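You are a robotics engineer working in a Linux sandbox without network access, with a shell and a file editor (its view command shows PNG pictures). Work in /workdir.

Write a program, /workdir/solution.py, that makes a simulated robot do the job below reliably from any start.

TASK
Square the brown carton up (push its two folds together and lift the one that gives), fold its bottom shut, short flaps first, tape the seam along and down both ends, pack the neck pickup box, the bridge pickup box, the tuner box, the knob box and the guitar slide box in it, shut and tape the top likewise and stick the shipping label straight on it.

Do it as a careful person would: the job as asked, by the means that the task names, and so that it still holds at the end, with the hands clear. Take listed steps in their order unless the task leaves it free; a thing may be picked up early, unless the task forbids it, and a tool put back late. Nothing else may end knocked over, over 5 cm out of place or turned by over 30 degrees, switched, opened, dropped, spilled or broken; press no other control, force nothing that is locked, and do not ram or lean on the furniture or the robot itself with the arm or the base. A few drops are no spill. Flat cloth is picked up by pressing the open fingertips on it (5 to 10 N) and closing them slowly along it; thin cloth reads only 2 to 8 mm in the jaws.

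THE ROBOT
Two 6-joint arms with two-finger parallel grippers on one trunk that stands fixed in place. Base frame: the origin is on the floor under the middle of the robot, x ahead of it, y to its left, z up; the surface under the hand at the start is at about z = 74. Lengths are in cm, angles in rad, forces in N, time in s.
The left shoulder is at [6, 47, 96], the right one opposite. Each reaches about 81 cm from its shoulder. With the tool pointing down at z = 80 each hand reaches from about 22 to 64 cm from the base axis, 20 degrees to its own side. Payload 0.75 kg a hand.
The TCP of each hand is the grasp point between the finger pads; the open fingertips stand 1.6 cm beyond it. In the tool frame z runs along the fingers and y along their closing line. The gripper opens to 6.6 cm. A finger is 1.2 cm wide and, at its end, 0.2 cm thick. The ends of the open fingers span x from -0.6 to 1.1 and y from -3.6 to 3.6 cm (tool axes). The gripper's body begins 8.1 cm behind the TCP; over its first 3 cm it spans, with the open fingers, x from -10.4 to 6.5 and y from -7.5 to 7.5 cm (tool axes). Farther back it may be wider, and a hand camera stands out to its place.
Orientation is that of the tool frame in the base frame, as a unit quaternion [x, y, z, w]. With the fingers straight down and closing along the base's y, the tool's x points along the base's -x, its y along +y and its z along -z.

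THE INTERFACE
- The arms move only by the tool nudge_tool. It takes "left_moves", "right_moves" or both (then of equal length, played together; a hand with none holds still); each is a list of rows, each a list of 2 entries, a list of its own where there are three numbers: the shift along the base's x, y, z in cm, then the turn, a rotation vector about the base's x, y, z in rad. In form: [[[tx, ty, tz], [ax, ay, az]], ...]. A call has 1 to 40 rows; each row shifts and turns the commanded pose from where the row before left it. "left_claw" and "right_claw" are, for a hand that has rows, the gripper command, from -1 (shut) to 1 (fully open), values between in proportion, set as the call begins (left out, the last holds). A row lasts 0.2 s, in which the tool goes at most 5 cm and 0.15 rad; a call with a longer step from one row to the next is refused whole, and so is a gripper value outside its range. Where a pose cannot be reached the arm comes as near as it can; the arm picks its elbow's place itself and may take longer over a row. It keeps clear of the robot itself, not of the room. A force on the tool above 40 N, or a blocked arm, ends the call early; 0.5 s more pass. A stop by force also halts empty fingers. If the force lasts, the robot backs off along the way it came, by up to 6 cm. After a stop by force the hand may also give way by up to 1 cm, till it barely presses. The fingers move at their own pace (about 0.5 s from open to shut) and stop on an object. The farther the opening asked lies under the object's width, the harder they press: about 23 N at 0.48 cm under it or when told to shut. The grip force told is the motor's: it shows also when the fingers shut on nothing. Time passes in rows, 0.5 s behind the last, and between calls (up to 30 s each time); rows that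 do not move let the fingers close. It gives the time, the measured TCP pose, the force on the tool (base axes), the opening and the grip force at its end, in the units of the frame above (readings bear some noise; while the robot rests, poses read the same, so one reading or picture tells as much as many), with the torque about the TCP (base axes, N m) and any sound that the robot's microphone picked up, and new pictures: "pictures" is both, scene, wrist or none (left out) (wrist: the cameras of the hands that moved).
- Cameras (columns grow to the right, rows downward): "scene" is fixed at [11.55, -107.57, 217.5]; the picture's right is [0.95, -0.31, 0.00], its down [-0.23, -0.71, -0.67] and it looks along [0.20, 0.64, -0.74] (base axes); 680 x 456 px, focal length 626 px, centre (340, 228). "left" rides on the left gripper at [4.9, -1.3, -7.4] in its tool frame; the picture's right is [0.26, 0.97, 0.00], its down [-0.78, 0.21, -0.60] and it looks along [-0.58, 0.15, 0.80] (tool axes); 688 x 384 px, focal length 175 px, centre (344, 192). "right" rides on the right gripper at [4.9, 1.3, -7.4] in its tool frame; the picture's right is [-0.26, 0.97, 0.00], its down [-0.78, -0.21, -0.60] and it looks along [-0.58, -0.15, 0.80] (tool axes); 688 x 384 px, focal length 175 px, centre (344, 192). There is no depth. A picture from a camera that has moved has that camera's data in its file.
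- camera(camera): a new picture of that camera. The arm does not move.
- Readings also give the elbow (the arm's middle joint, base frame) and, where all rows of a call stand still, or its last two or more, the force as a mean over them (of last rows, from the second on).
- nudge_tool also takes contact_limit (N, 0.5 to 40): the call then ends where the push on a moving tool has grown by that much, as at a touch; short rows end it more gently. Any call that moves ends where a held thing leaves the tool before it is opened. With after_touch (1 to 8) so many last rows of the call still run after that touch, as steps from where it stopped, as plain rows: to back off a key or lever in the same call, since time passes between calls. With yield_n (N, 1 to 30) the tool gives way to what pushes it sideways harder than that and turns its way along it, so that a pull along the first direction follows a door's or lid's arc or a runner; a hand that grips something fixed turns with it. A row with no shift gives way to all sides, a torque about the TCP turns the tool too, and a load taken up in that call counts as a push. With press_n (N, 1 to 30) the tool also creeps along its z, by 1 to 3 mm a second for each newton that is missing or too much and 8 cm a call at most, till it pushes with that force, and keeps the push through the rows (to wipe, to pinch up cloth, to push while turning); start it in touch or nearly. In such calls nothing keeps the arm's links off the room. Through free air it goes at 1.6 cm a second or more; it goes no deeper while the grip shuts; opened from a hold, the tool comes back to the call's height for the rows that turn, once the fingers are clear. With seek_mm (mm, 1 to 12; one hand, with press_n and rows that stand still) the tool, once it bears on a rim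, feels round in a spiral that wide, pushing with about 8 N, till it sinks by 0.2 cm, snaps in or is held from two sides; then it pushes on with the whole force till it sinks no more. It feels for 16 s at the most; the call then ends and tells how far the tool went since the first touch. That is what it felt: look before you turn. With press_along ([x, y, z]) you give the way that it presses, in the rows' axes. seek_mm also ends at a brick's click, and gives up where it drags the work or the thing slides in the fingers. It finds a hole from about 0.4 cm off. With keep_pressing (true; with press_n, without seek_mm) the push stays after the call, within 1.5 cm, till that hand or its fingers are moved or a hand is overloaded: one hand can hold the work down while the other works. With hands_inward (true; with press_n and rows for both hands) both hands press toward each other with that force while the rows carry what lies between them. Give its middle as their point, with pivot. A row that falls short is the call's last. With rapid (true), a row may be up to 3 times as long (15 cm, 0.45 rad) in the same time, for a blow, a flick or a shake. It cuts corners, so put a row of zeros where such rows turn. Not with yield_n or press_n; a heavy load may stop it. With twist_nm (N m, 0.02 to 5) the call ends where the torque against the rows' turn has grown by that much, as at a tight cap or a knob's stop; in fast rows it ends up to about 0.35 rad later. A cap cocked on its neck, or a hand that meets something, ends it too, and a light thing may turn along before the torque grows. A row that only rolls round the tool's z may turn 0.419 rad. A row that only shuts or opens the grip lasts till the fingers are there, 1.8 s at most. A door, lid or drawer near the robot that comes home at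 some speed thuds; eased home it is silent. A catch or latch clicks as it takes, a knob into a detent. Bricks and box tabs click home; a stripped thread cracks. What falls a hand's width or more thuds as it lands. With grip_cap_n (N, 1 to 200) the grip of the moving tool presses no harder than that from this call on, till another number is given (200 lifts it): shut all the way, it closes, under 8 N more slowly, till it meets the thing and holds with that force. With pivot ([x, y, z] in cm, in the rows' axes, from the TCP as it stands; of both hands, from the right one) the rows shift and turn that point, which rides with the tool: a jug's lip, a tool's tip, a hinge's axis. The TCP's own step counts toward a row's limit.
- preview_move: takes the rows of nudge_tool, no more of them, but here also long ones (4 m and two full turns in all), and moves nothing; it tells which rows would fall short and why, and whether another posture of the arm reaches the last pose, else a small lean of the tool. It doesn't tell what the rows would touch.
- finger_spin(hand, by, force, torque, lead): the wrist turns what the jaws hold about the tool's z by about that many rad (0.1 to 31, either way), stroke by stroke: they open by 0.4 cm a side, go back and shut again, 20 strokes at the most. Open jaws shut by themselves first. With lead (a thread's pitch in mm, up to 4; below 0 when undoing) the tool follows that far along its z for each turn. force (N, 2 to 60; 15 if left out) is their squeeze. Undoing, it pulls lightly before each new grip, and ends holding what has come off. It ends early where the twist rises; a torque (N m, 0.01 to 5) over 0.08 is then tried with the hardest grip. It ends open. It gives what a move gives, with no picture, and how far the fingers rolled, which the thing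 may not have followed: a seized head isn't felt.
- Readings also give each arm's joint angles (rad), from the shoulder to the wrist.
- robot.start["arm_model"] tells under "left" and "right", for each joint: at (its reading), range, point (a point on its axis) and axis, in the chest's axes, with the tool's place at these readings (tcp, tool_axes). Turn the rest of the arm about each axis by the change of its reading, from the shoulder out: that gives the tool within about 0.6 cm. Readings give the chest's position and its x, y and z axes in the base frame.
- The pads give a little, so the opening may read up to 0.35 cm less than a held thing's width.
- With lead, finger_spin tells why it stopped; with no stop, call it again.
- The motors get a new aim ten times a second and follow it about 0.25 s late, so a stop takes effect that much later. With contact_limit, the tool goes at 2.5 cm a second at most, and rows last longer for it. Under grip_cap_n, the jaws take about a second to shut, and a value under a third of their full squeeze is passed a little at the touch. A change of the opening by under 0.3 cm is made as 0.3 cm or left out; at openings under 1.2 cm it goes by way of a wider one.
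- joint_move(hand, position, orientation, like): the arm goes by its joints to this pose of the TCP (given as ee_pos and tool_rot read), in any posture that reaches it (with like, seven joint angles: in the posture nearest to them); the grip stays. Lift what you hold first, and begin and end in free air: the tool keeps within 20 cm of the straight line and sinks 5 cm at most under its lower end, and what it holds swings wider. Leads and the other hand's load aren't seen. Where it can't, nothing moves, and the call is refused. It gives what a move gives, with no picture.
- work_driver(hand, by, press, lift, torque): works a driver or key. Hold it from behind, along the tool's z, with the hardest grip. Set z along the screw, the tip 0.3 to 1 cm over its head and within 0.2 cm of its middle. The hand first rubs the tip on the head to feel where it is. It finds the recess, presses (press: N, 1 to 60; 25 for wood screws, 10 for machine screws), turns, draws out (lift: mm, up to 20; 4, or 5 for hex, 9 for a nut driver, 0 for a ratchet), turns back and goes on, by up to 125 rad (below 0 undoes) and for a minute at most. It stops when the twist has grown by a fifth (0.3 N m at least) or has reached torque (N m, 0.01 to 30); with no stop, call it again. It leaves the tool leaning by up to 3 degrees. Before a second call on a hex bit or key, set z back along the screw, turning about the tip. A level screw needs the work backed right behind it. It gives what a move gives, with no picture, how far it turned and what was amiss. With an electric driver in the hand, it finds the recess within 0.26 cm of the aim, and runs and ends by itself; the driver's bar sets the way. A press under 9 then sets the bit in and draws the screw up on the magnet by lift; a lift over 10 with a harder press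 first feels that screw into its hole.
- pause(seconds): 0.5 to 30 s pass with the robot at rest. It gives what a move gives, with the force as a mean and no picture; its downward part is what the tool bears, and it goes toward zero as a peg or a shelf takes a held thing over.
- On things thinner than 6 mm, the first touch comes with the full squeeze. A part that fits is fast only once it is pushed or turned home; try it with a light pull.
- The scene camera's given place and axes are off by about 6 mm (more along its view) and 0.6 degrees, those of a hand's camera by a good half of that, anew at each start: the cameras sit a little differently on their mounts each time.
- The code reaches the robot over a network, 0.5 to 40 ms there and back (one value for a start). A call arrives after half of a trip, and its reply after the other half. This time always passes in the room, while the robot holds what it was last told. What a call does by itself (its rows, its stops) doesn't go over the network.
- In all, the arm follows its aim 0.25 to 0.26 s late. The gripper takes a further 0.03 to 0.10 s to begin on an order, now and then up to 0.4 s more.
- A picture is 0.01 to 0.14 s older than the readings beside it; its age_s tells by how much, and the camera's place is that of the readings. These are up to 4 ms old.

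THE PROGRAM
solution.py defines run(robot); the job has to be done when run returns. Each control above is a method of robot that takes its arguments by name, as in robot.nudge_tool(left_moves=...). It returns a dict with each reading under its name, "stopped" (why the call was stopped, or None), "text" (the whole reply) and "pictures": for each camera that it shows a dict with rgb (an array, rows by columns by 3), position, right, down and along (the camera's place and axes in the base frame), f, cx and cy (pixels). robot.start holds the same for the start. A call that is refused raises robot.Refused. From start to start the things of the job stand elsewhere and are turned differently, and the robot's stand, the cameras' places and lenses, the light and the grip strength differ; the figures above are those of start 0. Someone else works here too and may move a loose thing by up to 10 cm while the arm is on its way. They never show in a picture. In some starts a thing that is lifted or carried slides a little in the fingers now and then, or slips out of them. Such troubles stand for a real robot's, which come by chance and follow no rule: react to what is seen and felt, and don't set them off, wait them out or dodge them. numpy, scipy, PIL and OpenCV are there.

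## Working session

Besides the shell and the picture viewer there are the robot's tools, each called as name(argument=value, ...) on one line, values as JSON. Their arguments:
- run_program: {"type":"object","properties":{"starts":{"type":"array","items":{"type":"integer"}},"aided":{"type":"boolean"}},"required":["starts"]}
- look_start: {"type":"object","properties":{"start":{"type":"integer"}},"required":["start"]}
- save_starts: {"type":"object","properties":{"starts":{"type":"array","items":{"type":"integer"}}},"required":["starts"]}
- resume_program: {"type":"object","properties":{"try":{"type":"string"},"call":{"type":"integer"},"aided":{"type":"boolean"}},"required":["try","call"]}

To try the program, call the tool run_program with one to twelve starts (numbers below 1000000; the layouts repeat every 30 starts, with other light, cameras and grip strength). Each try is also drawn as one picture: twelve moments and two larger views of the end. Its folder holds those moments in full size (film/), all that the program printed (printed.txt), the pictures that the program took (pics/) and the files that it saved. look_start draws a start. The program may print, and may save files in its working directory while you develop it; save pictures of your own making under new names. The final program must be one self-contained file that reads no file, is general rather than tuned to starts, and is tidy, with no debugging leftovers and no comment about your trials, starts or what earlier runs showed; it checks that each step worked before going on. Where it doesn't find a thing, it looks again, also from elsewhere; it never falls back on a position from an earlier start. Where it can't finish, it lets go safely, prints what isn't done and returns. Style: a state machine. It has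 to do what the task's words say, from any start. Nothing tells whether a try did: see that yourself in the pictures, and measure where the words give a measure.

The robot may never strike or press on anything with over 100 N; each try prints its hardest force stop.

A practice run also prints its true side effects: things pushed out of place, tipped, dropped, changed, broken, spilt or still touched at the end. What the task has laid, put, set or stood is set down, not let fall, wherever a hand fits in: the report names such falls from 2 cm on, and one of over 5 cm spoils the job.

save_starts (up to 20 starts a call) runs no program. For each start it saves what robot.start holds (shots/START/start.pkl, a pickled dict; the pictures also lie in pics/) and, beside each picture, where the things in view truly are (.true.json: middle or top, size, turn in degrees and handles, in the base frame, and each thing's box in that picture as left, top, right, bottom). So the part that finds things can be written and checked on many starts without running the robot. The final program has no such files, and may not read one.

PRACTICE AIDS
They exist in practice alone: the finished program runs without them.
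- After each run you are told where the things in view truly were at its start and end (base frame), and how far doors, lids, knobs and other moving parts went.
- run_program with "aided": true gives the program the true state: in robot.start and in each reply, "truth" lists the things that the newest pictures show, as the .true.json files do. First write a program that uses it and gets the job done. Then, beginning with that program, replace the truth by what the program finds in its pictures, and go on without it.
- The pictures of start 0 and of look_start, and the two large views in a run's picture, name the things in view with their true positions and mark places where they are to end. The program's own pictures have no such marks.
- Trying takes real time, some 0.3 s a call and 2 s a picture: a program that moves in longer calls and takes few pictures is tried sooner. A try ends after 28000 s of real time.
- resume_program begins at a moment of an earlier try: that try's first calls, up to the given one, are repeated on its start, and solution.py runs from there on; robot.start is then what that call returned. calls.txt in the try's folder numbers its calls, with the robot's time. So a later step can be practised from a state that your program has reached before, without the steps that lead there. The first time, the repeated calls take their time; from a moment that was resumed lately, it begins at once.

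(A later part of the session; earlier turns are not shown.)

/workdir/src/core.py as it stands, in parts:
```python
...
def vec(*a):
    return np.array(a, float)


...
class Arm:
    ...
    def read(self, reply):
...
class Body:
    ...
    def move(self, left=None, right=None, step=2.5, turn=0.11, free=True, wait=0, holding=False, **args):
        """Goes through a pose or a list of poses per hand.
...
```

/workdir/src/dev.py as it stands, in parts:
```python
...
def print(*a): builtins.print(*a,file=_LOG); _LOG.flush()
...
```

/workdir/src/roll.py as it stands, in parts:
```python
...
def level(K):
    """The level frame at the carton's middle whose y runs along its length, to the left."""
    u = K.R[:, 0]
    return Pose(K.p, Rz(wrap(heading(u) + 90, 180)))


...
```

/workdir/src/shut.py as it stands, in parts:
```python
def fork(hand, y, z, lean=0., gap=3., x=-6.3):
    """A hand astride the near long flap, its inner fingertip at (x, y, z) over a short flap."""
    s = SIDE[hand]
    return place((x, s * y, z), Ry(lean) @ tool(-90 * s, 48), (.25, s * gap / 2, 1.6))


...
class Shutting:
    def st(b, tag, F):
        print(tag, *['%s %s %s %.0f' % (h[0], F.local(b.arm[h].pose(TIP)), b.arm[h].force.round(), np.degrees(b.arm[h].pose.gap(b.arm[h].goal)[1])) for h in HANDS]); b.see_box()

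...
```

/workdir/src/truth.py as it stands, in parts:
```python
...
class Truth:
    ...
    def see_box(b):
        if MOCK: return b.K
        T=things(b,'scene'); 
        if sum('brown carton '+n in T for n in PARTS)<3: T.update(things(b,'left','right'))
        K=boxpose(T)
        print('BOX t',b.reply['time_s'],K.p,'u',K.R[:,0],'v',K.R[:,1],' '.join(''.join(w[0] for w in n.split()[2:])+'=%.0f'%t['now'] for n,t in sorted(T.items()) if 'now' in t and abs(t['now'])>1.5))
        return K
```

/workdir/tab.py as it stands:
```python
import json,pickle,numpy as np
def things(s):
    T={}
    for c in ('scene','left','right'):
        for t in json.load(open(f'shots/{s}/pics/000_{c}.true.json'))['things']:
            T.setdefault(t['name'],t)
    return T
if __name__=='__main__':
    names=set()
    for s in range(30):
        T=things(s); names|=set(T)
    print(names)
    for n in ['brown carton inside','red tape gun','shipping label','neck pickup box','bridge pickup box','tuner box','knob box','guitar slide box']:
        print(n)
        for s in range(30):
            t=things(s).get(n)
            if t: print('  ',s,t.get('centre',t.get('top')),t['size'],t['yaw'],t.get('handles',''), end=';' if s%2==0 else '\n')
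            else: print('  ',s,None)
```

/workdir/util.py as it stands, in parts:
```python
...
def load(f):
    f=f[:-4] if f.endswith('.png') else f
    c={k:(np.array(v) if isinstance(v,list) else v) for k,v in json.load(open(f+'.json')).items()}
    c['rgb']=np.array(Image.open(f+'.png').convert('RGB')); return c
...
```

```bash
cd /workdir; cat src/square.py src/roll.py
```

```text
# ---------------------------------------------------------------- the job

LONG, WIDE, DEEP, FLAP = 22.6, 16.6, 10.1, 8.0
LOWER = vec(0.25, -3.3, 1.6)
REST = {'left': place((36, 36, 102), tool(-25, 10, 0)), 'right': place((36, -32, 102), tool(25, 10, 0))}
GRIP = place((-4.6, -1.76, -.9), tool(0, 35, 0), (0, 0, 0))
PARK = Pose((52, -64, 76.9), Rz(-50))
BENCH = Pose((50.5, 2, TABLE), Rz(-90))


class Squaring:
    def floor(self, hand, part=TIP):
        """Touches what lies under a fingertip; gives the height at which it is felt."""
        self.press(hand, 5)
        return self.arm[hand].pose(part)[2] - TABLE

    def take_gun(self):
        hold = self.see_gun() @ GRIP
        self.travel(90, right=hold + UP * 5, right_claw=claw(5.4))
        self.reach(right=hold, step=1)
        self.grip(right=0, wait=6); sh(self,'right','gun')
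        self.move(right=hold + UP * 10)

    def lay_gun(self, spot):
        hold = spot @ GRIP
        self.travel(84, right=hold + UP * 1.5)
        self.press('right', 5); sh(self,'right','lay')
        self.grip(right=5.4)
        self.move(right=hold + UP * 10)

    def carry_flat(self):
        middle = Pose((8, 0, 0))
        now, want = self.see_flat() @ middle, BENCH @ middle
        left = lambda u, w: place((u, 0, w), tool(25, 8, 0))
        right = lambda u, w: place((u, 0, w), tool(155, 18, 100))
        self.travel(86, left=now @ left(-20.6, 1.5), right=now @ right(21, 1.5), left_claw=-1, right_claw=-1)
        wl, wr = self.floor('left') + .1, self.floor('right') + .3; print('floors', wl, wr)
        self.move(left=now @ left(-20.6, wl), right=now @ right(21, wr))
        left, right = left(-18.3, wl), right(17.6, wr)
        self.move(left=now @ left, right=now @ right, step=.6, free=False); sh(self,'left',F=now); sh(self,'right',F=now)
        half = Pose((now.p[0], (now.p[1] + want.p[1]) / 2, TABLE), now.R)
        path = [half] + [half.toward(want, t) for t in (.25, .5, .75, 1)]
        self.move(left=[p @ left for p in path], right=[p @ right for p in path], step=.9, free=False); sh(self,'left',F=want); sh(self,'right',F=want)
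        self.move(left=want @ (left + (-2.5, 0, 1)), right=want @ (right + (3, 0, 1)))
        P = self.see_flat(); print('carry', want.p - now.p, now.yaw, 'left over', P(middle.p) - want.p, P.yaw)

    def open_tube(self):
        P = self.see_flat()
        U, V, Y = P.R[:, 0], P.R[:, 1], P.yaw + 90
        lift = tool(Y + 70, 20, 105)
        pin = lambda v, w: place(P(2.3, v, w), tool(Y, 54, 90))
        self.travel(84, left=pin(-9, 2.8), right=place(P(28.5, -3, 1.5), lift, LOWER), left_claw=-1, right_claw=1)
        low, floor = self.floor('left') - 1.15, self.floor('right', LOWER); print('floors', low, floor)
        self.move(left=[pin(-9, low + 3), pin(-14.2, low + 3)], right=place(P(28.5, -3, floor + .3), lift, LOWER))
        self.reach(left=pin(-14.2, low + .5), tolerance=.15)
        self.move(left=pin(-12.3, low + .45), step=.5)
        self.move(left=[pin(-11.7, low + .15), pin(-11.2, low - .2)], step=.2, free=False)
        self.press('left', 12, keep=True, rows=8); sh(self,'left','pin',F=P)
        P = self.see_flat()

        def arc(a):
            t = min(1, a / 45)
            R = tool(Y + 70, np.interp(a, (0, 30, 90, 150), (20, 50, 50, 32)), 105)
            return place(P(vec(11, -3, floor) + Ry(-a) @ vec(15.5 - 2 * t, 0, -.15 * t)), R, LOWER)
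        self.move(right=arc(0) + UP * .2 - U * .3, step=.5, free=False)
        self.move(right=[arc(a) for a in (5, 10, 15, 20, 30, 45)], step=.7, free=False); ang(self,'45'); assert self.see_tube()[1]>25
        angle = 45
        for _ in range(5):
            self.move(right=[arc(a) for a in np.linspace(angle, 136, 8)], step=1.3, free=False, wait=15); ang(self,'top')
            self.move(right=[arc(a) for a in np.linspace(136, 68, 8)], step=.9, free=False); ang(self,'rest')
            if self.see_tube()[1] > 88:
                break
            angle = 68
        self.move(right=self.right.goal + U * 4, left=[self.left.goal + UP, self.left.goal + UP * 6 - V * 3]); ang(self,'free')


SIDE = {'left': 1, 'right': -1}


def level(K):
    """The level frame at the carton's middle whose y runs along its length, to the left."""
    u = K.R[:, 0]
    return Pose(K.p, Rz(wrap(heading(u) + 90, 180)))


def clasp(hand, out=0., lean=22, around=4):
    """The pose of a hand whose fingertips bear on an end wall, in the level frame."""
    s = SIDE[hand]
    z = -Ry(around) @ vec(-np.sin(np.radians(lean)), s * np.cos(np.radians(lean)), 0)
    x = unit(z * z[1] * s - vec(0, s, 0))
    return place((0, s * (LONG / 2 + out), 0), np.column_stack([x, np.cross(z, x), z]), (.85, 0, 1.6))


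def pinch(hand, bend=0., back=0., tilt=76, height=2.5):
    """The pose of a hand on a short flap of the lying tube, bent inward by `bend` degrees."""
    s = SIDE[hand]
    hinge = Pose((-4.7, s * 11.15, height), Rz(s * bend))
    return hinge @ Pose((-5.6 - back, 0, 0), tool(0, tilt))


class Turning:
    def stand_up(self, to):
        F = level(self.see_box())
        both = lambda *frames, **how: {h: [f @ pinch(h, **how) for f in frames] for h in HANDS}
        self.travel(92, **{h: p[0] for h, p in both(F, back=6.5).items()}, left_claw=claw(5), right_claw=claw(5))
        self.reach(**both(F), step=1.2)
        self.grip(left=0, right=0, wait=6); sh(self,'left',F=F); sh(self,'right',F=F); self.see_box()
        high = TABLE + 17
        end = Pose((*to.p[:2], TABLE + 13.1), to.R @ Ry(90))
        a, b = F + UP * (high - F.p[2]), end + UP * (high - end.p[2])
        self.move(**both(a), step=1.2); self.K = a @ Pose(R=Rz(-90)); assert self.see_box().p[2] > high - 3
        self.move(**{h: [(a.toward(b, t) - UP * 2 * t ** 3) @ pinch(h, -25 * t ** 3) for t in np.linspace(0, 1, 10)[1:]] for h in HANDS}, step=1.5, turn=.08); self.see_box()
        self.move(**both(end, bend=-25), step=.6, free=False); self.see_box()
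        loose = {h: end @ Pose(pinch(h, -3).p, pinch(h, -25).R) for h in HANDS}; self.K = end @ Pose(R=Rz(-90))
        self.move(**loose, step=.8, left_claw=1, right_claw=1); self.see_box()
        self.move(**{h: p + UP * 5.5 for h, p in loose.items()}, step=1.2); self.see_box()

    def fold_short(self):
        F = level(self.see_box())

        def arc(hand, a, r=5.8):
            s = SIDE[hand]
            R = tool(-90 * s, np.interp(a, (0, 90, 130), (35, 20, 14)), 0)
            return F @ place(vec(0, s * 11.15, 4.7) + Rx(s * a) @ vec(0, s * .15, r), R)
        both = lambda angles: {h: [arc(h, a) for a in angles] for h in HANDS}
        self.travel(F.p[2] + 15, **{h: arc(h, -25) for h in HANDS}, left_claw=-1, right_claw=-1)
        self.move(**both(np.linspace(-25, 90, 9)), step=.7, free=False); self.see_box()
        self.move(**both(np.linspace(90, 125, 5)), step=.7, free=False, wait=10); self.see_box()
        self.move(**both(np.linspace(125, 30, 9)), step=.7, free=False); self.see_box()
```

```bash
cd /workdir; cat src/shut.py src/truth.py src/dev.py src/r1.py src/r2.py src/gunx.py; cat mk.sh last.sh; cat geo.py
```

```text
def fork(hand, y, z, lean=0., gap=3., x=-6.3):
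    """A hand astride the near long flap, its inner fingertip at (x, y, z) over a short flap."""
    s = SIDE[hand]
    return place((x, s * y, z), Ry(lean) @ tool(-90 * s, 48), (.25, s * gap / 2, 1.6))


def on_long(side, angle, y, r=6., off=.5):
    """A point just outside the near (-1) or far (1) long flap when it is folded by `angle`."""
    return vec(side * 8.15, y, 5.05) + Ry(-side * angle) @ vec(side * off, 0, r)


class Shutting:
    def st(b, tag, F):
        print(tag, *['%s %s %s %.0f' % (h[0], F.local(b.arm[h].pose(TIP)), b.arm[h].force.round(), np.degrees(b.arm[h].pose.gap(b.arm[h].goal)[1])) for h in HANDS]); b.see_box()

    def tuck(self):
        F = level(self.see_box())
        one = lambda h, *steps: [F @ fork(h, *a) for a in steps]
        both = lambda *steps: {h: one(h, *steps) for h in HANDS}
        self.move(**{h: [self.arm[h].goal + vec(0, SIDE[h] * 4, 0), F @ fork(h, 16, 14), F @ fork(h, 14, 10)] for h in HANDS},
                  left_claw=claw(3), right_claw=claw(3))
        self.reach(**both((13.3, 10)))
        self.move(**both((6.3, 9.3), (6.5, 7), (7, 3.8)), step=.7, free=False); self.st('down', F)
        self.move(**both((7, 3.6, 15), (7, 3.6, 28)), turn=.06, free=False); self.st(30, F)
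        self.move(**both((7, 3.8, 38, 1.5), (7, 4.2, 47, 1.5)), turn=.05, free=False, left_claw=claw(1.5), right_claw=claw(1.5)); self.st(47, F)
        self.move(right=one('right', (7, 5.6, 38, 3, -5.8), (10, 6.6, 38, 3, -5.4), (14, 8, 38, 3, -5)), step=.7, right_claw=claw(3)); self.st('out', F)
        self.press('left', 8, keep=True, rows=5); self.st('anchor', F)
        far = lambda a, off=.5, r=6.3: F @ place(on_long(1, a, 0, r, off), tool(75, 42))
        self.move(right=[far(0, 2) + vec(-8, -16, 3), far(0, 2) + vec(0, -14, 0), far(0, 2)], right_claw=-1); self.st('far', F)
        self.move(right=[far(a) for a in (0, 15, 30)], step=.6, free=False); self.st(30, F)
        self.move(right=[far(a, r=6) for a in (45, 60)], step=.6, free=False); self.st(60, F)
        self.move(right=[far(a, r=5.5) for a in (75, 88)], step=.6, free=False); self.st(88, F)
        self.press('right', 12, keep=True, rows=6); self.st('pressed', F)
        self.move(left=one('left', (7, 6, 30, 4, -5.6), (7, 6.2, 20, 4, -5.2), (14, 8, 20, 4, -5.2)), step=.7, left_claw=claw(4)); self.st('left out', F)
        near = lambda a, off=.5: F @ place(on_long(-1, a, 5, 4.9, off), tool(-90, 35), (.25, -3.3, 1.6))
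        self.move(left=[near(10, 2) + vec(0, 10, 0), near(10, 2)], left_claw=1); self.st('near', F)
        self.move(left=[near(a) for a in (15, 30, 45)], step=.6, free=False); self.st(45, F)
        self.move(left=[near(a) for a in (60, 75, 88)], step=.6, free=False); self.st(88, F)
        self.press('left', 10, keep=True, rows=6); self.st('held', F)
        self.move(right=[self.right.goal + UP * 5, self.right.goal + vec(0, -15, 8)]); self.st('free', F)
def things(b,*cams):
    T={}
    for c in cams or ('scene',):
        T.update({t['name']:t for t in look(b,c)['truth']})
    return T
def wall(b):
    """true frame of the front wall: u, v (toward the top), w (into the carton)"""
    for cam in ('scene','left','right'):
        T=things(b,cam)
        g=lambda n:T.get('brown carton '+n)
        if 'brown carton' in T and T['brown carton']['tilt']<5:
            c=T['brown carton']; return Pose(vec(c['centre'][0],c['centre'][1],74),Rz(c['yaw'])),T
        if g('inside'):
            i=g('inside'); R=Rz(i['yaw'])
            return Pose(vec(i['top'][0],i['top'][1],74)+R@vec(0,4.5,0),R),T
PARTS={'front bottom flap':((0,-5.05,-8.15),(-1,0,0)),'front top flap':((0,5.05,-8.15),(1,0,0)),'back bottom flap':((0,-5.05,8.15),(1,0,0)),'back top flap':((0,5.05,8.15),(-1,0,0)),
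 'right bottom flap':((11.15,-4.7,0),(0,0,-1)),'right top flap':((11.15,4.7,0),(0,0,1)),'left bottom flap':((-11.15,-4.7,0),(0,0,1)),'left top flap':((-11.15,4.7,0),(0,0,-1)),
 'right wall':((11.15,0,0),(0,-1,0)),'left wall':((-11.15,0,0),(0,-1,0)),'back wall':((0,0,8.15),(0,-1,0))}
def boxpose(T):
    A=[];B=[];a=[];bb=[]
    for n,(p,ax) in PARTS.items():
        t=T.get('brown carton '+n)
        if t: A.append(p);B.append(t['centre' if 'wall' in n else 'pivot']);a.append(ax);bb.append(t['axis'])
    A,B,a,bb=(np.array(x,float) for x in (A,B,a,bb))
    R=Rotation.align_vectors(np.vstack([B-B.mean(0),bb*8]),np.vstack([A-A.mean(0),a*8]))[0].as_matrix()
    return Pose(B.mean(0)-R@A.mean(0),R)
class Truth:
    def see_flat(b): return wall(b)[0]
    def see_tube(b):
        P,T=wall(b)
        for n in ('right wall','left wall'):
            if 'brown carton '+n in T: return P,T['brown carton '+n]['now']
        return P,180-T['brown carton back wall']['now']
    def see_gun(b):
        for cam in ('scene','right','left'):
            t=things(b,cam).get('red tape gun')
            if t: return Pose(t['centre'],Rz(t['yaw']))
        return b.peek_gun()
    def peek_gun(b):
        b.travel(95,right=place((42,-30,95),tool(0,25,0)))
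        t=things(b,'right','scene')['red tape gun']; return Pose(t['centre'],Rz(t['yaw']))
    def see_box(b):
        if MOCK: return b.K
        T=things(b,'scene'); 
        if sum('brown carton '+n in T for n in PARTS)<3: T.update(things(b,'left','right'))
        K=boxpose(T)
        print('BOX t',b.reply['time_s'],K.p,'u',K.R[:,0],'v',K.R[:,1],' '.join(''.join(w[0] for w in n.split()[2:])+'=%.0f'%t['now'] for n,t in sorted(T.items()) if 'now' in t and abs(t['now'])>1.5))
        return K

import builtins,pickle,json
MOCK=globals().get('MOCK',False)
np.set_printoptions(precision=2, suppress=True, linewidth=170, legacy='1.25')
_LOG=open('log.txt','w')
def print(*a): builtins.print(*a,file=_LOG); _LOG.flush()
_take=Body.take
TRUTH={}
def take(s,o):
    _take(s,o)
    for t in o.get('truth',[]) or []: TRUTH[t['name']]=t
    if o.get('stopped'): print('STOP',o['stopped'][:90])
    extra=[l for l in o.get('text','').split('\n') if l and not l.startswith(('left_','right_','time_s','chest','left joints','right joints','truth','stopped','picture','stops so'))]
    if extra and o is not s.robot.start: print('  TXT',str(extra)[:400])
    return o
Body.take=take
def sh(b,h,tag='',part=TIP,F=None):
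    a=b.arm[h]; p=a.pose(part)
    print(tag,h[0],'tip',(p if F is None else F.local(p)).round(2),'F',a.force.round(),'w',a.width)
def cart(b,tag=''):
    T={t['name']:t for t in b.reply['truth']}
    s=' '.join(''.join(w[0] for w in n.split()[2:])+'=%.0f'%t['now'] for n,t in sorted(T.items()) if 'now' in t)
    c=T.get('brown carton'); i=T.get('brown carton inside')
    print(tag,'t',b.reply['time_s'],s,(c['centre'],c['yaw'],c['tilt']) if c else '', (i['top'],i['yaw']) if i else '')
def look(b,*cams):
    for c in cams:
        o=b.robot.camera(camera=c)
        for t in o.get('truth',[]) or []: TRUTH[t['name']]=t
    return o
CAMS={'left':(vec(4.9,-1.3,-7.4),np.array([[.26,.97,0],[-.78,.21,-.6],[-.58,.15,.8]])),'right':(vec(4.9,1.3,-7.4),np.array([[-.26,.97,0],[-.78,-.21,-.6],[-.58,-.15,.8]]))}
def aim(h,tgt,dist,R,px=(344,120)):
    c,A=CAMS[h]; d=unit(A.T@vec((px[0]-344)/175,(px[1]-192)/175,1))
    return place(tgt,R,c+dist*d)
def where(b):
    """true frame of the front wall (lying carton)"""
    o=look(b,'scene'); T={t['name']:t for t in o['truth']}
    if 'brown carton' in T:
        c=T['brown carton']; return Pose(vec(c['centre'][0],c['centre'][1],74),Rz(c['yaw']))
    i=T['brown carton inside']; R=Rz(i['yaw'])
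    return Pose(vec(i['top'][0],i['top'][1],74)+R@vec(0,4.5,0),R)
def ang(b,tag=''):
    o=look(b,'scene'); T={t['name']:t for t in o['truth']}
    s=' '.join(''.join(w[0] for w in n.split()[2:])+'=%.0f'%t['now'] for n,t in sorted(T.items()) if 'now' in t and abs(t['now'])>1.5)
    c=T.get('brown carton')
    print(tag,'t',b.reply['time_s'],s,(c['centre'],c['yaw'],c['tilt']) if c else '')
class Job(Truth,Squaring,Body): pass
def run(robot):
    b=Job(robot)
    try:
        b.take_gun(); b.lay_gun(PARK)
        b.carry_flat(); b.open_tube(); b.see_box()
    except (Failed,AssertionError) as e: print('FAILED',repr(e)); ang(b)
class Job(Truth,Squaring,Turning,Shutting,Body): pass
def run(robot):
    b=Job(robot); b.K=Pose((42.5,0,87.1),Rz(-90))
    try:
        b.tuck()
    except (Failed,AssertionError) as e: print('FAILED',repr(e)); b.see_box()
def gunpose(roller,lean,az=0):
    R=Rz(az)@Ry(-lean)@np.array([[0,1,0],[0,0,-1],[-1,0,0.]])
    return place(roller,R,(14.1,-5,0))
GRIP=place((-4.6,-1.76,-.9),tool(0,35,0),(0,0,0))
def tr(b,tag=''):
    print(tag,[(t['name'],t.get('centre'),t.get('size') if 'gun' not in t['name'] else '',t.get('foot_top_z'),t.get('handles')) for t in b.reply['truth'] if 'tape' in t['name']])
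#!/bin/bash
cd /workdir; cat src/core.py src/dev.py "$@" > solution.py; python3 -m py_compile solution.py
#!/bin/bash
# last.sh [cols] : logs of the newest run number
n=$(ls /workdir/runs | sort | tail -1 | cut -c1-3); date
for d in /workdir/runs/${n}_*; do echo $d; cut -c1-${1:-170} $(find $d -name log.txt) | grep -v "stops so far"; done
"""dev: gripper point model, clearances"""
exec(open('/workdir/src/core.py').read())
import itertools
np.set_printoptions(precision=2, suppress=True, linewidth=170)
def boxpts(lo,hi,n=4): return np.array(list(itertools.product(*[np.linspace(a,b,n) for a,b in zip(lo,hi)])))
def body(width=0):
    h=width/2
    return dict(rail=boxpts((-3,-7.5,-11.1),(3,7.5,-8.1),6),lump=boxpts((-10.4,-2.1,-11.1),(-3,2.1,-8.1)),cam=boxpts((3,-2,-11.1),(6.5,2,-7.4)),wrist=boxpts((-3,-3,-22),(3,3,-11)))
def fingers(width=0,start=0.):
    P=[]
    for s in (-1,1):
        for t in np.linspace(start,1,8):
            z=1.6-9.7*t
            for x in (-.35-2.65*t,.85+2.15*t):
                for y in (0,.2+3*t): P.append((x,s*(width/2+y),z))
    return np.array(P)
def allpts(width=0): return np.vstack(list(body(width).values())+[fingers(width)])
def boxdist(pts,F,half):
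    d=np.abs(F.local(pts))-half
    return (np.linalg.norm(np.maximum(d,0),axis=1)+np.minimum(d.max(1),0)).min()
def plat(pose,width=0,x0=20,z0=83):
    p=pose(allpts(width)); d=np.stack([p[:,0]-x0,p[:,2]-z0],1)
    return (np.linalg.norm(np.maximum(d,0),axis=1)+np.minimum(d.max(1),0)).min()
if __name__=='__main__':
    D={(90,0):((23,29,31,36),(20,23,26,30)),(90,-30):((23,28,32,34),(20,23,26,29)),(0,0):((19,27,31,37),(17,18,19,29)),(0,-30):((22,27,29,34),(19,20,21,28))}
    for x0,z0 in ((20,83),(16,83),(14,84),(14,82)):
        r=[plat(place((x,12,z),tool(az,t,roll)),6.6,x0,z0) for (roll,az),v in D.items() for z,xs in zip((74.5,82),v) for t,x in zip((0,30,45,60),xs)]
        print(x0,z0,np.array(r).round(1),np.std(r))
```

```bash
cd /workdir; ./last.sh; ls runs/058_start7 runs/058_start7/*| head -80; cat mock.py; cat mont.py
```

```text
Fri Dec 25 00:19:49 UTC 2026
/workdir/runs/058_start7
BOX t 114.5 [42.51 -0.03 87.12] u [-0.01 -1.    0.  ] v [ 0. -0. -1.] bw=91 lbf=-8 lw=89 rbf=-9 rw=89
down l [-7.96  6.74  4.49] [ 0. -1.  8.] 1 r [-7.7  -6.75  4.8 ] [1. 2. 6.] 2
BOX t 126.2 [41.96 -0.28 87.14] u [-0.02 -1.    0.  ] v [-0.  0. -1.] ftf=4 lbf=104 lw=89 rbf=98 rw=89
30 l [-7.95  6.65  4.93] [-8.  5.  4.] 2 r [-7.55 -6.72  5.22] [-6. -4.  3.] 2
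BOX t 128.6 [42.49 -0.28 87.14] u [-0.01 -1.    0.  ] v [-0.  0. -1.] fbf=14 lbf=107 lw=89 rbf=101 rw=89
47 l [-7.19  6.56  5.62] [-9.  3.  7.] 1 r [-6.82 -6.71  5.71] [-8. -4.  4.] 2
BOX t 131.2 [43.41 -0.44 87.11] u [-0.02 -1.    0.  ] v [-0. -0. -1.] fbf=34 lbf=92 lw=89 rbf=92 rw=89
out l [-7.09  6.58  5.6 ] [-5.  2.  6.] 1 r [ -6.08 -13.85   9.38] [ 9.  5. -4.] 0
BOX t 134.8 [43.52 -0.43 87.1 ] u [-0.02 -1.   -0.  ] v [-0.  0. -1.] fbf=35 ftf=-2 lbf=91 lw=88 rbf=83 rw=88
anchor l [-7.07  6.57  5.58] [-4.  4. 11.] 0 r [ -6.11 -13.87   9.4 ] [ 9.  5. -3.] 0
BOX t 136.3 [43.52 -0.43 87.1 ] u [-0.02 -1.   -0.  ] v [-0.  0. -1.] fbf=35 ftf=-2 lbf=91 lw=88 rbf=83 rw=88
far l [-5.73  7.47  5.59] [-4.  7. 12.] 2 r [15.07 -5.2  12.63] [ -6. -18.   6.] 0
BOX t 140.2 [46.48  2.26 87.73] u [ 0.22 -0.97  0.06] v [ 0.01 -0.06 -1.  ] bbf=2 bw=91 fbf=39 lbf=94 lw=89 rbf=85 rw=89
STOP stopped in row 5 (right hand): the arm was blocked (hand on something outside); the comman
FAILED Failed('stopped in row 5 (right hand): the arm was blocked (hand on something outside); the commanded pose is now the measured one')
BOX t 141.8 [46.41  2.3  87.77] u [ 0.21 -0.97  0.06] v [ 0.01 -0.06 -1.  ] bbf=2 bw=91 fbf=39 lbf=94 lw=89 rbf=85 rw=89
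runs/058_start7/calls.txt
runs/058_start7/film.png
runs/058_start7/log.txt
runs/058_start7/printed.txt
runs/058_start7/solution.py

runs/058_start7:
calls.txt
film
film.png
log.txt
pics
printed.txt
solution.py

runs/058_start7/film:
00_114s.png
01_114s.png
02_114s.png
03_121s.png
04_126s.png
05_129s.png
06_131s.png
07_135s.png
08_136s.png
09_140s.png
10_142s.png
11_142s.png

runs/058_start7/pics:
093_scene.json
093_scene.png
094_scene.json
094_scene.png
102_scene.json
102_scene.png
104_scene.json
104_scene.png
106_scene.json
106_scene.png
108_scene.json
108_scene.png
110_scene.json
110_scene.png
112_scene.json
112_scene.png
114_scene.json
114_scene.png
"""kinematic stand-in for the robot: catches python errors and unreachable poses"""
import sys,os,pickle,runpy,numpy as np,json,copy
from scipy.spatial.transform import Rotation as Rot
s=int(sys.argv[1]) if len(sys.argv)>1 else 0
st=pickle.load(open(f'/workdir/shots/{s}/start.pkl','rb'))
from tab import things
if len(sys.argv)>2: st['right_ee_pos']=[35,-15,92]
os.chdir('/workdir'); TR=list(things(s).values())
os.makedirs('/tmp/mock',exist_ok=True); os.chdir('/tmp/mock')
sys.path.insert(0,'/workdir'); import geo
G=runpy.run_path('/workdir/solution.py',init_globals={'MOCK':True})
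W=set()
def warn(n,h,k,*a):
    if (n,h,k) not in W: W.add((n,h,k)); import traceback; print('mock:',k,h,[f'{f.name}:{f.lineno}' for f in traceback.extract_stack() if 'solution' in f.filename][1:3],*a)
class R:
    class Refused(Exception): pass
    def __init__(s):
        s.o=dict(st); s.o['truth']=TR; s.start=dict(s.o); s.n=0; s.q={}
    def nudge_tool(s,**k):
        n=0
        for h in ('left','right'):
            if h+'_claw' in k: s.o[h+'_grip_width']=(k[h+'_claw']+1)*3.3
            if h+'_moves' not in k: continue
            p=np.array(s.o[h+'_ee_pos']);M=Rot.from_quat(s.o[h+'_tool_rot']); n=len(k[h+'_moves']); assert 0<n<=40
            for t,a in k[h+'_moves']:
                assert np.linalg.norm(t)<=5 and np.linalg.norm(a)<=.15,('row',h,t,a)
                p=p+t;M=Rot.from_rotvec(a)*M
                P=geo.Pose(p,M.as_matrix()); A=geo.Arm(h); w=s.o[h+'_grip_width']; q0=s.q.get(h,np.delete(s.o[h+'_joint angles'],2)*A.signs); q=A.joints(P,q0)
                if q is None: warn(s.n,h,'reach',p); continue
                s.q[h]=q
                if min((q-A.LOW).min(),(A.HIGH-q).min())<.08 or q[2]<.42: warn(s.n,h,'limit',p,q)
                if abs(q-q0).max()>.45: warn(s.n,h,'fast joint',p,q)
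                if geo.plat(P,w,16,83)<1.5: warn(s.n,h,'platform',p,geo.plat(P,w,16,83))
            s.o[h+'_ee_pos']=p.tolist();s.o[h+'_tool_rot']=M.as_quat().tolist()
            A=G['Arm'](h);P=G['Pose'](p,M.as_matrix());q=A.joints(P,np.delete(s.o[h+'_joint angles'],2)*A.signs)
            q=s.q.get(h)
            if q is not None: s.o[h+'_joint angles']=np.insert(q*A.signs,2,0).tolist()
        s.n+=1;s.o['time_s']+=.5+.2*n; s.o['text']='';s.o['stopped']=None
        return dict(s.o)
    def camera(s,camera): return dict(pictures={camera:st['pictures'][camera]},truth=TR,text='')
    def preview_move(s,**k): return dict(text='')
    def pause(s,seconds): return dict(s.o)
r=R();G['run'](r);print('mock ok',r.n,'calls',round(r.o['time_s']),'s')
import sys
from PIL import Image, ImageDraw
def mont(files,out,cols=2,scale=1.0,crop=None):
    ims=[Image.open(f).convert('RGB') for f in files]
    if crop: ims=[i.crop(crop) for i in ims]
    ims=[i.resize((int(i.width*scale),int(i.height*scale)),Image.LANCZOS) for i in ims]
    w=max(i.width for i in ims);h=max(i.height for i in ims)
    W=Image.new('RGB',(w*cols,h*((len(ims)+cols-1)//cols)))
    for k,i in enumerate(ims):
        ImageDraw.Draw(i).text((3,3),files[k].split('/')[-1][:-4],fill=(255,255,0))
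        W.paste(i,(w*(k%cols),h*(k//cols)))
    W.save(out)
if __name__=='__main__':
    import argparse
    a=argparse.ArgumentParser(); a.add_argument('files',nargs='+'); a.add_argument('-c',type=int,default=2); a.add_argument('-s',type=float,default=1); a.add_argument('-k'); a.add_argument('-o',default='/workdir/pics/v.png')
    a=a.parse_args(); mont(a.files,a.o,a.c,a.s,tuple(map(int,a.k.split(','))) if a.k else None)
```

```bash
cd /workdir; python3 mont.py runs/058_start7/film/0[4-9]*.png -c 3 -s 0.9; python3 -c "
from PIL import Image; print(Image.open('runs/058_start7/film/04_126s.png').size)"
```

```text
(640, 400)
```

View /workdir/pics/v.png

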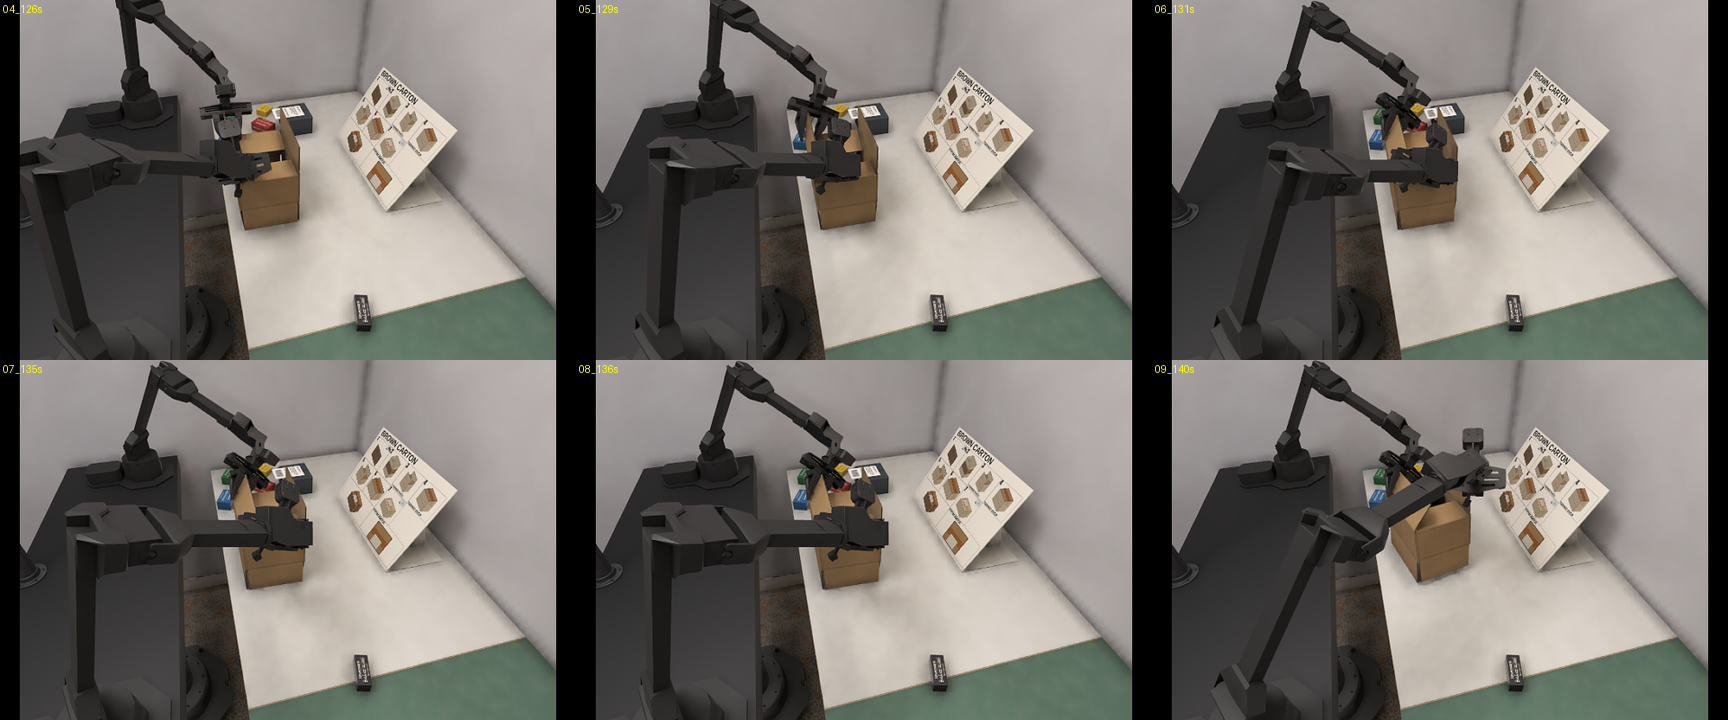

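```bash
cd /workdir; python3 - <<'E'
s=open('src/shut.py').read()
s=s.replace("""        self.move(right=[far(0, 2) + vec(-8, -16, 3), far(0, 2) + vec(0, -14, 0), far(0, 2)], right_claw=-1); self.st('far', F)
""","""        F0, F = F, level(self.see_box()); one = lambda h, *steps: [F0 @ fork(h, *a) for a in steps]
        self.move(right=[self.right.goal + vec(0, -3, 5), far(0, 3) + vec(-4, -13, 5), far(0, 3) + vec(0, -4, 5), far(0, 3)], right_claw=-1); self.st('far', F)
""")
open('src/shut.py','w').write(s)
E
./mk.sh src/square.py src/truth.py src/roll.py src/shut.py src/r2.py; python3 mock.py 7 r
```

```text
mock: fast joint right ['tuck:546', 'move:244'] [ 35.14 -17.04  92.57] [ 0.8   0.27  1.67 -0.01  1.2   0.8 ]
mock ok 21 calls 48 s
```

resume_program(try="050_start7", call=71, aided=true)

```text
start 7: the program ran to its end; ended at 163 s after 39 calls; force stops 0; side effects: ship carton back bottom is still touched; ship carton front bottom is still touched; picture: runs/059_start7/film.png
truly, at the start (base frame, cm): neck pickup box middle [34.3, 33.8, 75.8], turned -113.0 degrees; brown carton inside top [44.3, 14.0, 82.3], turned -90.0 degrees; bridge pickup box middle [49.5, 39.4, 75.8], turned 130.0 degrees; tuner box middle [37.9, 51.3, 75.7], turned 65.0 degrees; knob box middle [52.6, 52.6, 75.3], turned -135.0 degrees; guitar slide box middle [56.0, -43.1, 75.5], turned 74.0 degrees; shipping label middle [59.3, 38.0, 81.5], turned -90.0 degrees; brown carton back bottom flap middle [39.7, -2.0, 75.1], turned to 0.0 degrees (shut 90.0, open 0.0); brown carton right bottom flap middle [40.1, -5.0, 74.5], turned to -0.0 degrees (shut 90.0, open 0.0); brown carton front bottom flap middle [39.7, 14.0, 74.2], turned to 0.0 degrees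 (shut 90.0, open 0.0); brown carton left bottom flap middle [40.1, 17.0, 74.8], turned to 0.0 degrees (shut 90.0, open 0.0); brown carton back wall middle [48.8, -2.0, 75.1], turned to 178.0 degrees (shut 90.0, open 0.0); brown carton right wall middle [48.8, -5.0, 74.5], turned to 2.0 degrees (shut 90.0, open 0.0); brown carton left wall middle [48.8, 17.0, 74.8], turned to 2.0 degrees (shut 90.0, open 0.0); brown carton back top flap middle [57.9, -2.0, 75.1], turned to 0.0 degrees (shut 90.0, open 0.0); brown carton right top flap middle [57.5, -5.0, 74.5], turned to -0.0 degrees (shut 90.0, open 0.0)
truly, at the end (base frame, cm): brown carton middle [35.1, -0.3, 87.1], turned -95.0 degrees; neck pickup box middle [34.3, 33.8, 75.8], turned -113.0 degrees; brown carton inside top [43.3, -1.0, 91.6], turned -95.0 degrees; bridge pickup box middle [49.5, 39.4, 75.8], turned 130.0 degrees; tuner box middle [37.9, 51.3, 75.7], turned 65.0 degrees; knob box middle [52.6, 52.6, 75.3], turned -135.0 degrees; guitar slide box middle [56.0, -43.1, 75.5], turned 74.0 degrees; shipping label middle [59.3, 38.0, 81.5], turned -90.0 degrees; brown carton left bottom flap middle [44.0, 6.2, 91.8], turned to 89.7 degrees (shut 90.0, open 0.0); brown carton back bottom flap middle [47.4, -1.0, 92.2], turned to 90.0 degrees (shut 90.0, open 0.0); brown carton front bottom flap middle [39.2, -0.7, 92.3], turned to 88.4 degrees (shut 90.0, open 0.0); brown carton left wall middle [44.3, 10.3, 87.1], turned to 91.3 degrees (shut 90.0, open 0.0); brown carton right bottom flap middle [42.6, -7.9, 91.8], turned to 89.7 degrees (shut 90.0, open 0.0); brown carton back wall middle [51.5, -1.4, 87.1], turned to 88.7 degrees (shut 90.0, open 0.0); brown carton right wall middle [42.3, -12.0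, 87.1], turned to 91.3 degrees (shut 90.0, open 0.0); brown carton left top flap middle [44.3, 10.3, 78.4], turned to 0.0 degrees (shut 90.0, open 0.0)
truly, parts that move: brown carton back bottom flap turns from 90 (shut) to 0 (open) degrees: 0 at the start, 0 to 90.3 on the way, 90 at the end; brown carton right bottom flap turns from 90 (shut) to 0 (open) degrees: -0 at the start, -8.9 to 101.1 on the way, 89.7 at the end; brown carton front bottom flap turns from 90 (shut) to 0 (open) degrees: 0 at the start, 0 to 88.4 on the way, 88.4 at the end; brown carton left bottom flap turns from 90 (shut) to 0 (open) degrees: 0 at the start, -8 to 107.2 on the way, 89.7 at the end; brown carton back wall turns from 90 (shut) to 0 (open) degrees: 178 at the start, 88.7 to 178 on the way, 88.7 at the end; brown carton right wall turns from 90 (shut) to 0 (open) degrees: 2 at the start, 2 to 91.3 on the way, 91.3 at the end; brown carton left wall turns from 90 (shut) to 0 (open) degrees: 2 at the start, 2 to 91.3 on the way, 91.3 at the end; brown carton back top flap turns from 90 (shut) to 0 (open) degrees: 0 at the start, 0 to 5.2 on the way, 5.1 at the end
```

```bash
cd /workdir; ./last.sh
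```

```text
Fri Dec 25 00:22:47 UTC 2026
/workdir/runs/059_start7
BOX t 114.5 [42.51 -0.03 87.12] u [-0.01 -1.    0.  ] v [ 0. -0. -1.] bw=91 lbf=-8 lw=89 rbf=-9 rw=89
down l [-7.96  6.74  4.49] [ 0. -1.  8.] 1 r [-7.7  -6.75  4.8 ] [1. 2. 6.] 2
BOX t 126.2 [41.96 -0.28 87.14] u [-0.02 -1.    0.  ] v [-0.  0. -1.] ftf=4 lbf=104 lw=89 rbf=98 rw=89
30 l [-7.95  6.65  4.93] [-8.  5.  4.] 2 r [-7.55 -6.72  5.22] [-6. -4.  3.] 2
BOX t 128.6 [42.49 -0.28 87.14] u [-0.01 -1.    0.  ] v [-0.  0. -1.] fbf=14 lbf=107 lw=89 rbf=101 rw=89
47 l [-7.19  6.56  5.62] [-9.  3.  7.] 1 r [-6.82 -6.71  5.71] [-8. -4.  4.] 2
BOX t 131.2 [43.41 -0.44 87.11] u [-0.02 -1.    0.  ] v [-0. -0. -1.] fbf=34 lbf=92 lw=89 rbf=92 rw=89
out l [-7.09  6.58  5.6 ] [-5.  2.  6.] 1 r [ -6.08 -13.85   9.38] [ 9.  5. -4.] 0
BOX t 134.8 [43.52 -0.43 87.1 ] u [-0.02 -1.   -0.  ] v [-0.  0. -1.] fbf=35 ftf=-2 lbf=91 lw=88 rbf=83 rw=88
anchor l [-7.07  6.57  5.58] [-4.  4. 11.] 0 r [ -6.11 -13.87   9.4 ] [ 9.  5. -3.] 0
BOX t 136.3 [43.52 -0.43 87.1 ] u [-0.02 -1.   -0.  ] v [-0.  0. -1.] fbf=35 ftf=-2 lbf=91 lw=88 rbf=83 rw=88
BOX t 136.3 [43.52 -0.43 87.1 ] u [-0.02 -1.   -0.  ] v [-0.  0. -1.] fbf=35 ftf=-2 lbf=91 lw=88 rbf=83 rw=88
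far l [-8.12  6.86  5.6 ] [-4.  3. 10.] 0 r [10.93  0.11 11.38] [-12. -10.  -2.] 0
BOX t 140.2 [43.53 -0.45 87.1 ] u [-0.03 -1.   -0.  ] v [-0.  0. -1.] bw=92 fbf=35 ftf=-3 lbf=92 lw=88 rbf=83
30 l [-8.5   6.59  5.61] [-6.  2. 10.] 1 r [ 7.3  -1.32 11.55] [17.  9.  5.] 2
BOX t 142.8 [42.88 -0.76 87.12] u [-0.06 -1.   -0.  ] v [-0.  0. -1.] bbf=19 bw=91 fbf=35 lbf=92 lw=89 rbf=84 rw=89
60 l [-8.47  6.58  5.6 ] [-6.  2. 11.] 0 r [ 4.41 -0.7   9.46] [12.  6.  5.] 2
BOX t 144.5 [42.66 -0.74 87.12] u [-0.07 -1.   -0.  ] v [ 0.  0. -1.] bbf=44 bw=90 fbf=35 lbf=92 lw=90 rbf=86 rw=90
88 l [-8.45  6.57  5.6 ] [-6.  2. 11.] 0 r [ 3.93 -0.57  7.05] [ 4.  1. 10.] 2
BOX t 146.3 [42.66 -0.74 87.12] u [-0.07 -1.   -0.  ] v [ 0.  0. -1.] bbf=75 bw=90 fbf=35 lbf=92 lw=90 rbf=89 rw=90
pressed l [-8.4   6.61  5.59] [-5.  1. 10.] 0 r [ 3.51 -0.28  6.64] [ 3. -2. 14.] 0
BOX t 148.0 [42.66 -0.74 87.12] u [-0.07 -1.   -0.  ] v [ 0.  0. -1.] bbf=82 bw=90 fbf=35 lbf=92 lw=90 rbf=89 rw=90
left out l [-7.72 14.66  7.8 ] [ 9. -6. -2.] 0 r [ 3.7  -0.29  6.66] [ 0. -4. 15.] 1
BOX t 151.7 [42.88 -0.73 87.12] u [-0.08 -1.   -0.  ] v [ 0.  0. -1.] bbf=81 btf=4 bw=90 fbf=35 lbf=89 lw=90 rbf=89 rw=90
near l [-6.19  5.05 10.16] [-7.  7. -1.] 0 r [ 3.66 -0.3   6.64] [ 1. -3. 15.] 1
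BOX t 153.9 [42.86 -0.74 87.12] u [-0.07 -1.   -0.  ] v [ 0.  0. -1.] bbf=81 btf=4 bw=90 fbf=35 lbf=89 lw=90 rbf=89 rw=90
45 l [-2.08  4.68  9.25] [-12.  10.   3.] 1 r [ 3.72 -0.29  6.25] [ 5.  2. 10.] 0
BOX t 156.4 [42.98 -0.82 87.12] u [-0.08 -1.   -0.  ] v [ 0.  0. -1.] bbf=87 btf=4 bw=89 fbf=40 lbf=90 lw=91 rbf=90 rw=91
88 l [-0.2   4.6   6.41] [-0. -0.  8.] 1 r [ 3.86 -0.3   6.04] [ 5.  1. 13.] 1
BOX t 158.5 [43.13 -0.82 87.12] u [-0.08 -1.   -0.  ] v [ 0.  0. -1.] bbf=90 btf=5 bw=89 fbf=81 lbf=90 lw=91 rbf=90 rw=91
held l [-0.12  4.57  5.84] [-2.  1. 12.] 0 r [ 3.87 -0.32  6.01] [ 5.  2. 13.] 1
BOX t 160.3 [43.13 -0.82 87.12] u [-0.08 -1.   -0.  ] v [ 0.  0. -1.] bbf=90 btf=5 bw=89 fbf=88 lbf=90 lw=91 rbf=90 rw=91
free l [0.1  4.56 5.85] [ 0.  2. 12.] 0 r [  3.03 -14.78  11.99] [10.  5. -1.] 0
BOX t 162.6 [43.32 -0.83 87.11] u [-0.08 -1.   -0.  ] v [ 0.  0. -1.] bbf=90 bw=89 fbf=88 lbf=90 lw=91 rbf=90 rw=91
```

```bash
cd /workdir; ls runs/059_start7/film; tail -5 runs/059_start7/calls.txt | cut -c1-200; python3 mont.py runs/059_start7/film/{06,07,08,09,10,11}*.png -c 3 -s 0.9
```

```text
00_114s.png
01_114s.png
02_126s.png
03_131s.png
04_136s.png
05_140s.png
06_143s.png
07_146s.png
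08_152s.png
09_156s.png
10_160s.png
11_163s.png
106 158.5 s camera
107 160.3 s nudge_tool
108 160.3 s camera
109 162.6 s nudge_tool
110 162.6 s camera
```

View /workdir/pics/v.png

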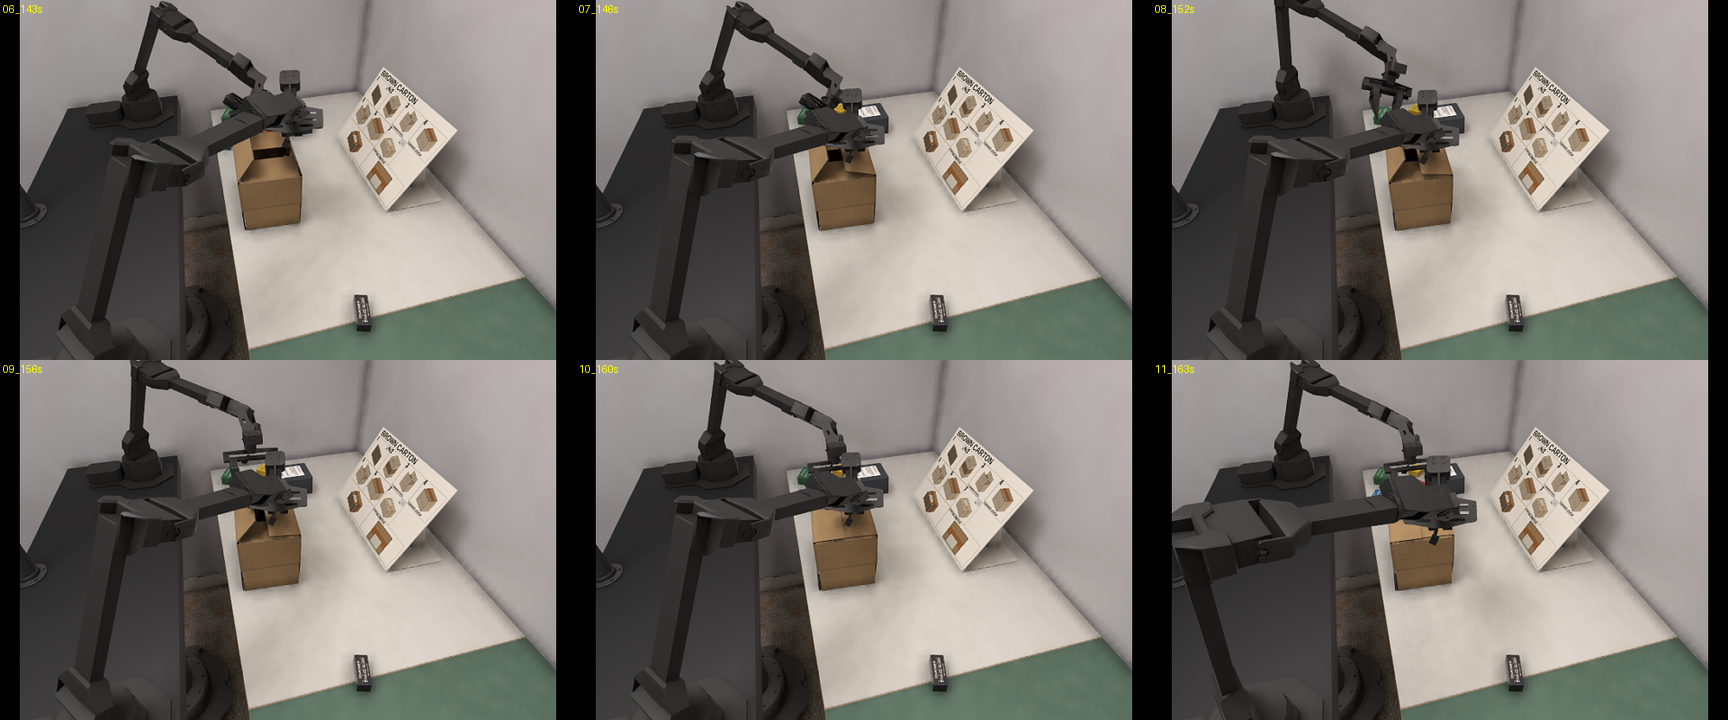

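```bash
cd /workdir; ls runs | head -40; ls runs/024_start9/pics runs/023*/pics runs/025*/pics runs/026*/pics | head -120; grep -l gunpose src/*.py
```

```text
003_start2
004_start0
005_start0
006_start0
007_start0
008_start0
009_start0
010_start0
011_start0
012_start9
013_start9
014_start9
015_start0
016_start0
017_start0
018_start0
018_start17
018_start9
019_start0
020_start0
021_start0
022_start0
023_start0
024_start9
025_start9
026_start9
027_start9
028_start9
029_start7
030_start7
031_start7
032_start7
033_start7
034_start13
034_start7
034_start8
035_start13
035_start7
035_start8
036_start7
runs/023_start0/pics:
029_scene.json
029_scene.png
034_scene.json
034_scene.png

runs/024_start9/pics:
000_left.json
000_left.png
000_right.json
000_right.png
000_scene.json
000_scene.png
002_left.json
002_left.png
002_right.json
002_right.png
009_right.json
009_right.png
009_scene.json
009_scene.png
010_right.json
010_right.png
010_scene.json
010_scene.png
014_left.json
014_left.png
015_right.json
015_right.png
015_scene.json
015_scene.png
019_left.json
019_left.png
022_left.json
022_left.png
023_right.json
023_right.png
024_scene.json
024_scene.png
025_right.json
025_right.png
025_scene.json
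025_scene.png
026_left.json
026_left.png
027_right.json
027_right.png
027_scene.json
027_scene.png
028_left.json
028_left.png
029_right.json
029_right.png
029_scene.json
029_scene.png
030_left.json
030_left.png
031_right.json
031_right.png
031_scene.json
031_scene.png
032_left.json
032_left.png

runs/025_start9/pics:
024_scene.json
024_scene.png
028_left.json
028_left.png
029_scene.json
029_scene.png
031_left.json
031_left.png
032_scene.json
032_scene.png
034_left.json
034_left.png
035_scene.json
035_scene.png
037_left.json
037_left.png
038_scene.json
038_scene.png
039_right.json
039_right.png
039_scene.json
039_scene.png
040_left.json
040_left.png

runs/026_start9/pics:
025_scene.json
025_scene.png
039_left.json
039_left.png
040_scene.json
040_scene.png
042_left.json
042_left.png
043_scene.json
043_scene.png
052_left.json
052_left.png
053_scene.json
053_scene.png
055_left.json
055_left.png
056_scene.json
056_scene.png
066_left.json
066_left.png
067_scene.json
067_scene.png
069_left.json
069_left.png
070_scene.json
070_scene.png
src/e10.py
src/gunx.py
```

```bash
cd /workdir; python3 - <<'E'
import json
t=json.load(open('shots/7/pics/000_scene.true.json'))
for x in (t if isinstance(t,list) else t['things']):
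    if 'gun' in x['name'] or 'tape' in x['name'] or 'label' in x['name']: print(x)
E
for f in $(grep -l gunpose src/e*.py); do echo "## $f"; cat $f; done
```

```text
{'name': 'shipping label', 'centre': [59.3, 38.0, 81.5], 'size': [7.6, 11.4, 0.0], 'yaw': -90.0, 'tilt': 0, 'foot_top_z': [81.4, 81.6], 'box': [319, 134, 361, 151]}
## src/e10.py
def gunpose(roller,lean,az=0):
    R=Rz(az)@Ry(-lean)@np.array([[0,1,0],[0,0,-1],[-1,0,0.]])
    return place(roller,R,(14.1,-5,0))
GRIP=place((-4.6,-1.76,-.9),tool(0,35,0),(0,0,0))
def tr(b,tag=''):
    print(tag,[t for t in b.reply['truth'] if 'tape' in t['name']])
def run(robot):
    b=Body(robot)
    G=Pose((46.2,-24.3,76.9),Rz(5))
    T=G@GRIP
    RL=tool(-70,30,0)
    b.move(right=T+UP*10,left=place((44,14,82),RL),right_claw=.6,left_claw=1)
    b.reach(right=T+UP*4,left=place((44,14,77),RL),pictures='wrist')
    b.reach(right=T,step=1)
    b.press('left',8,keep=True)
    b.grip(right=0,wait=6); sh(b,'right')
    b.move(right=T+UP*18,pictures='both'); tr(b)
    b.reach(right=gunpose((52,-3,84),30)@GRIP,pictures='both'); tr(b); look(b,'left')
    b.reach(right=gunpose((52,-3,79),30)@GRIP,pictures='both'); tr(b); look(b,'left')
    b.press('right',3); sh(b,'right'); print((b.right.pose@GRIP.inv())(14.1,-5,0)); look(b,'left','right','scene'); tr(b)
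    for i in range(3):
        b.move(right=b.right.goal+vec(-4,0,0),step=.6,free=False,pictures='both'); sh(b,'right'); look(b,'left'); tr(b)
    b.move(right=b.right.goal+vec(-2,0,6),step=.6,free=False,pictures='both'); sh(b,'right'); look(b,'left'); tr(b)
```

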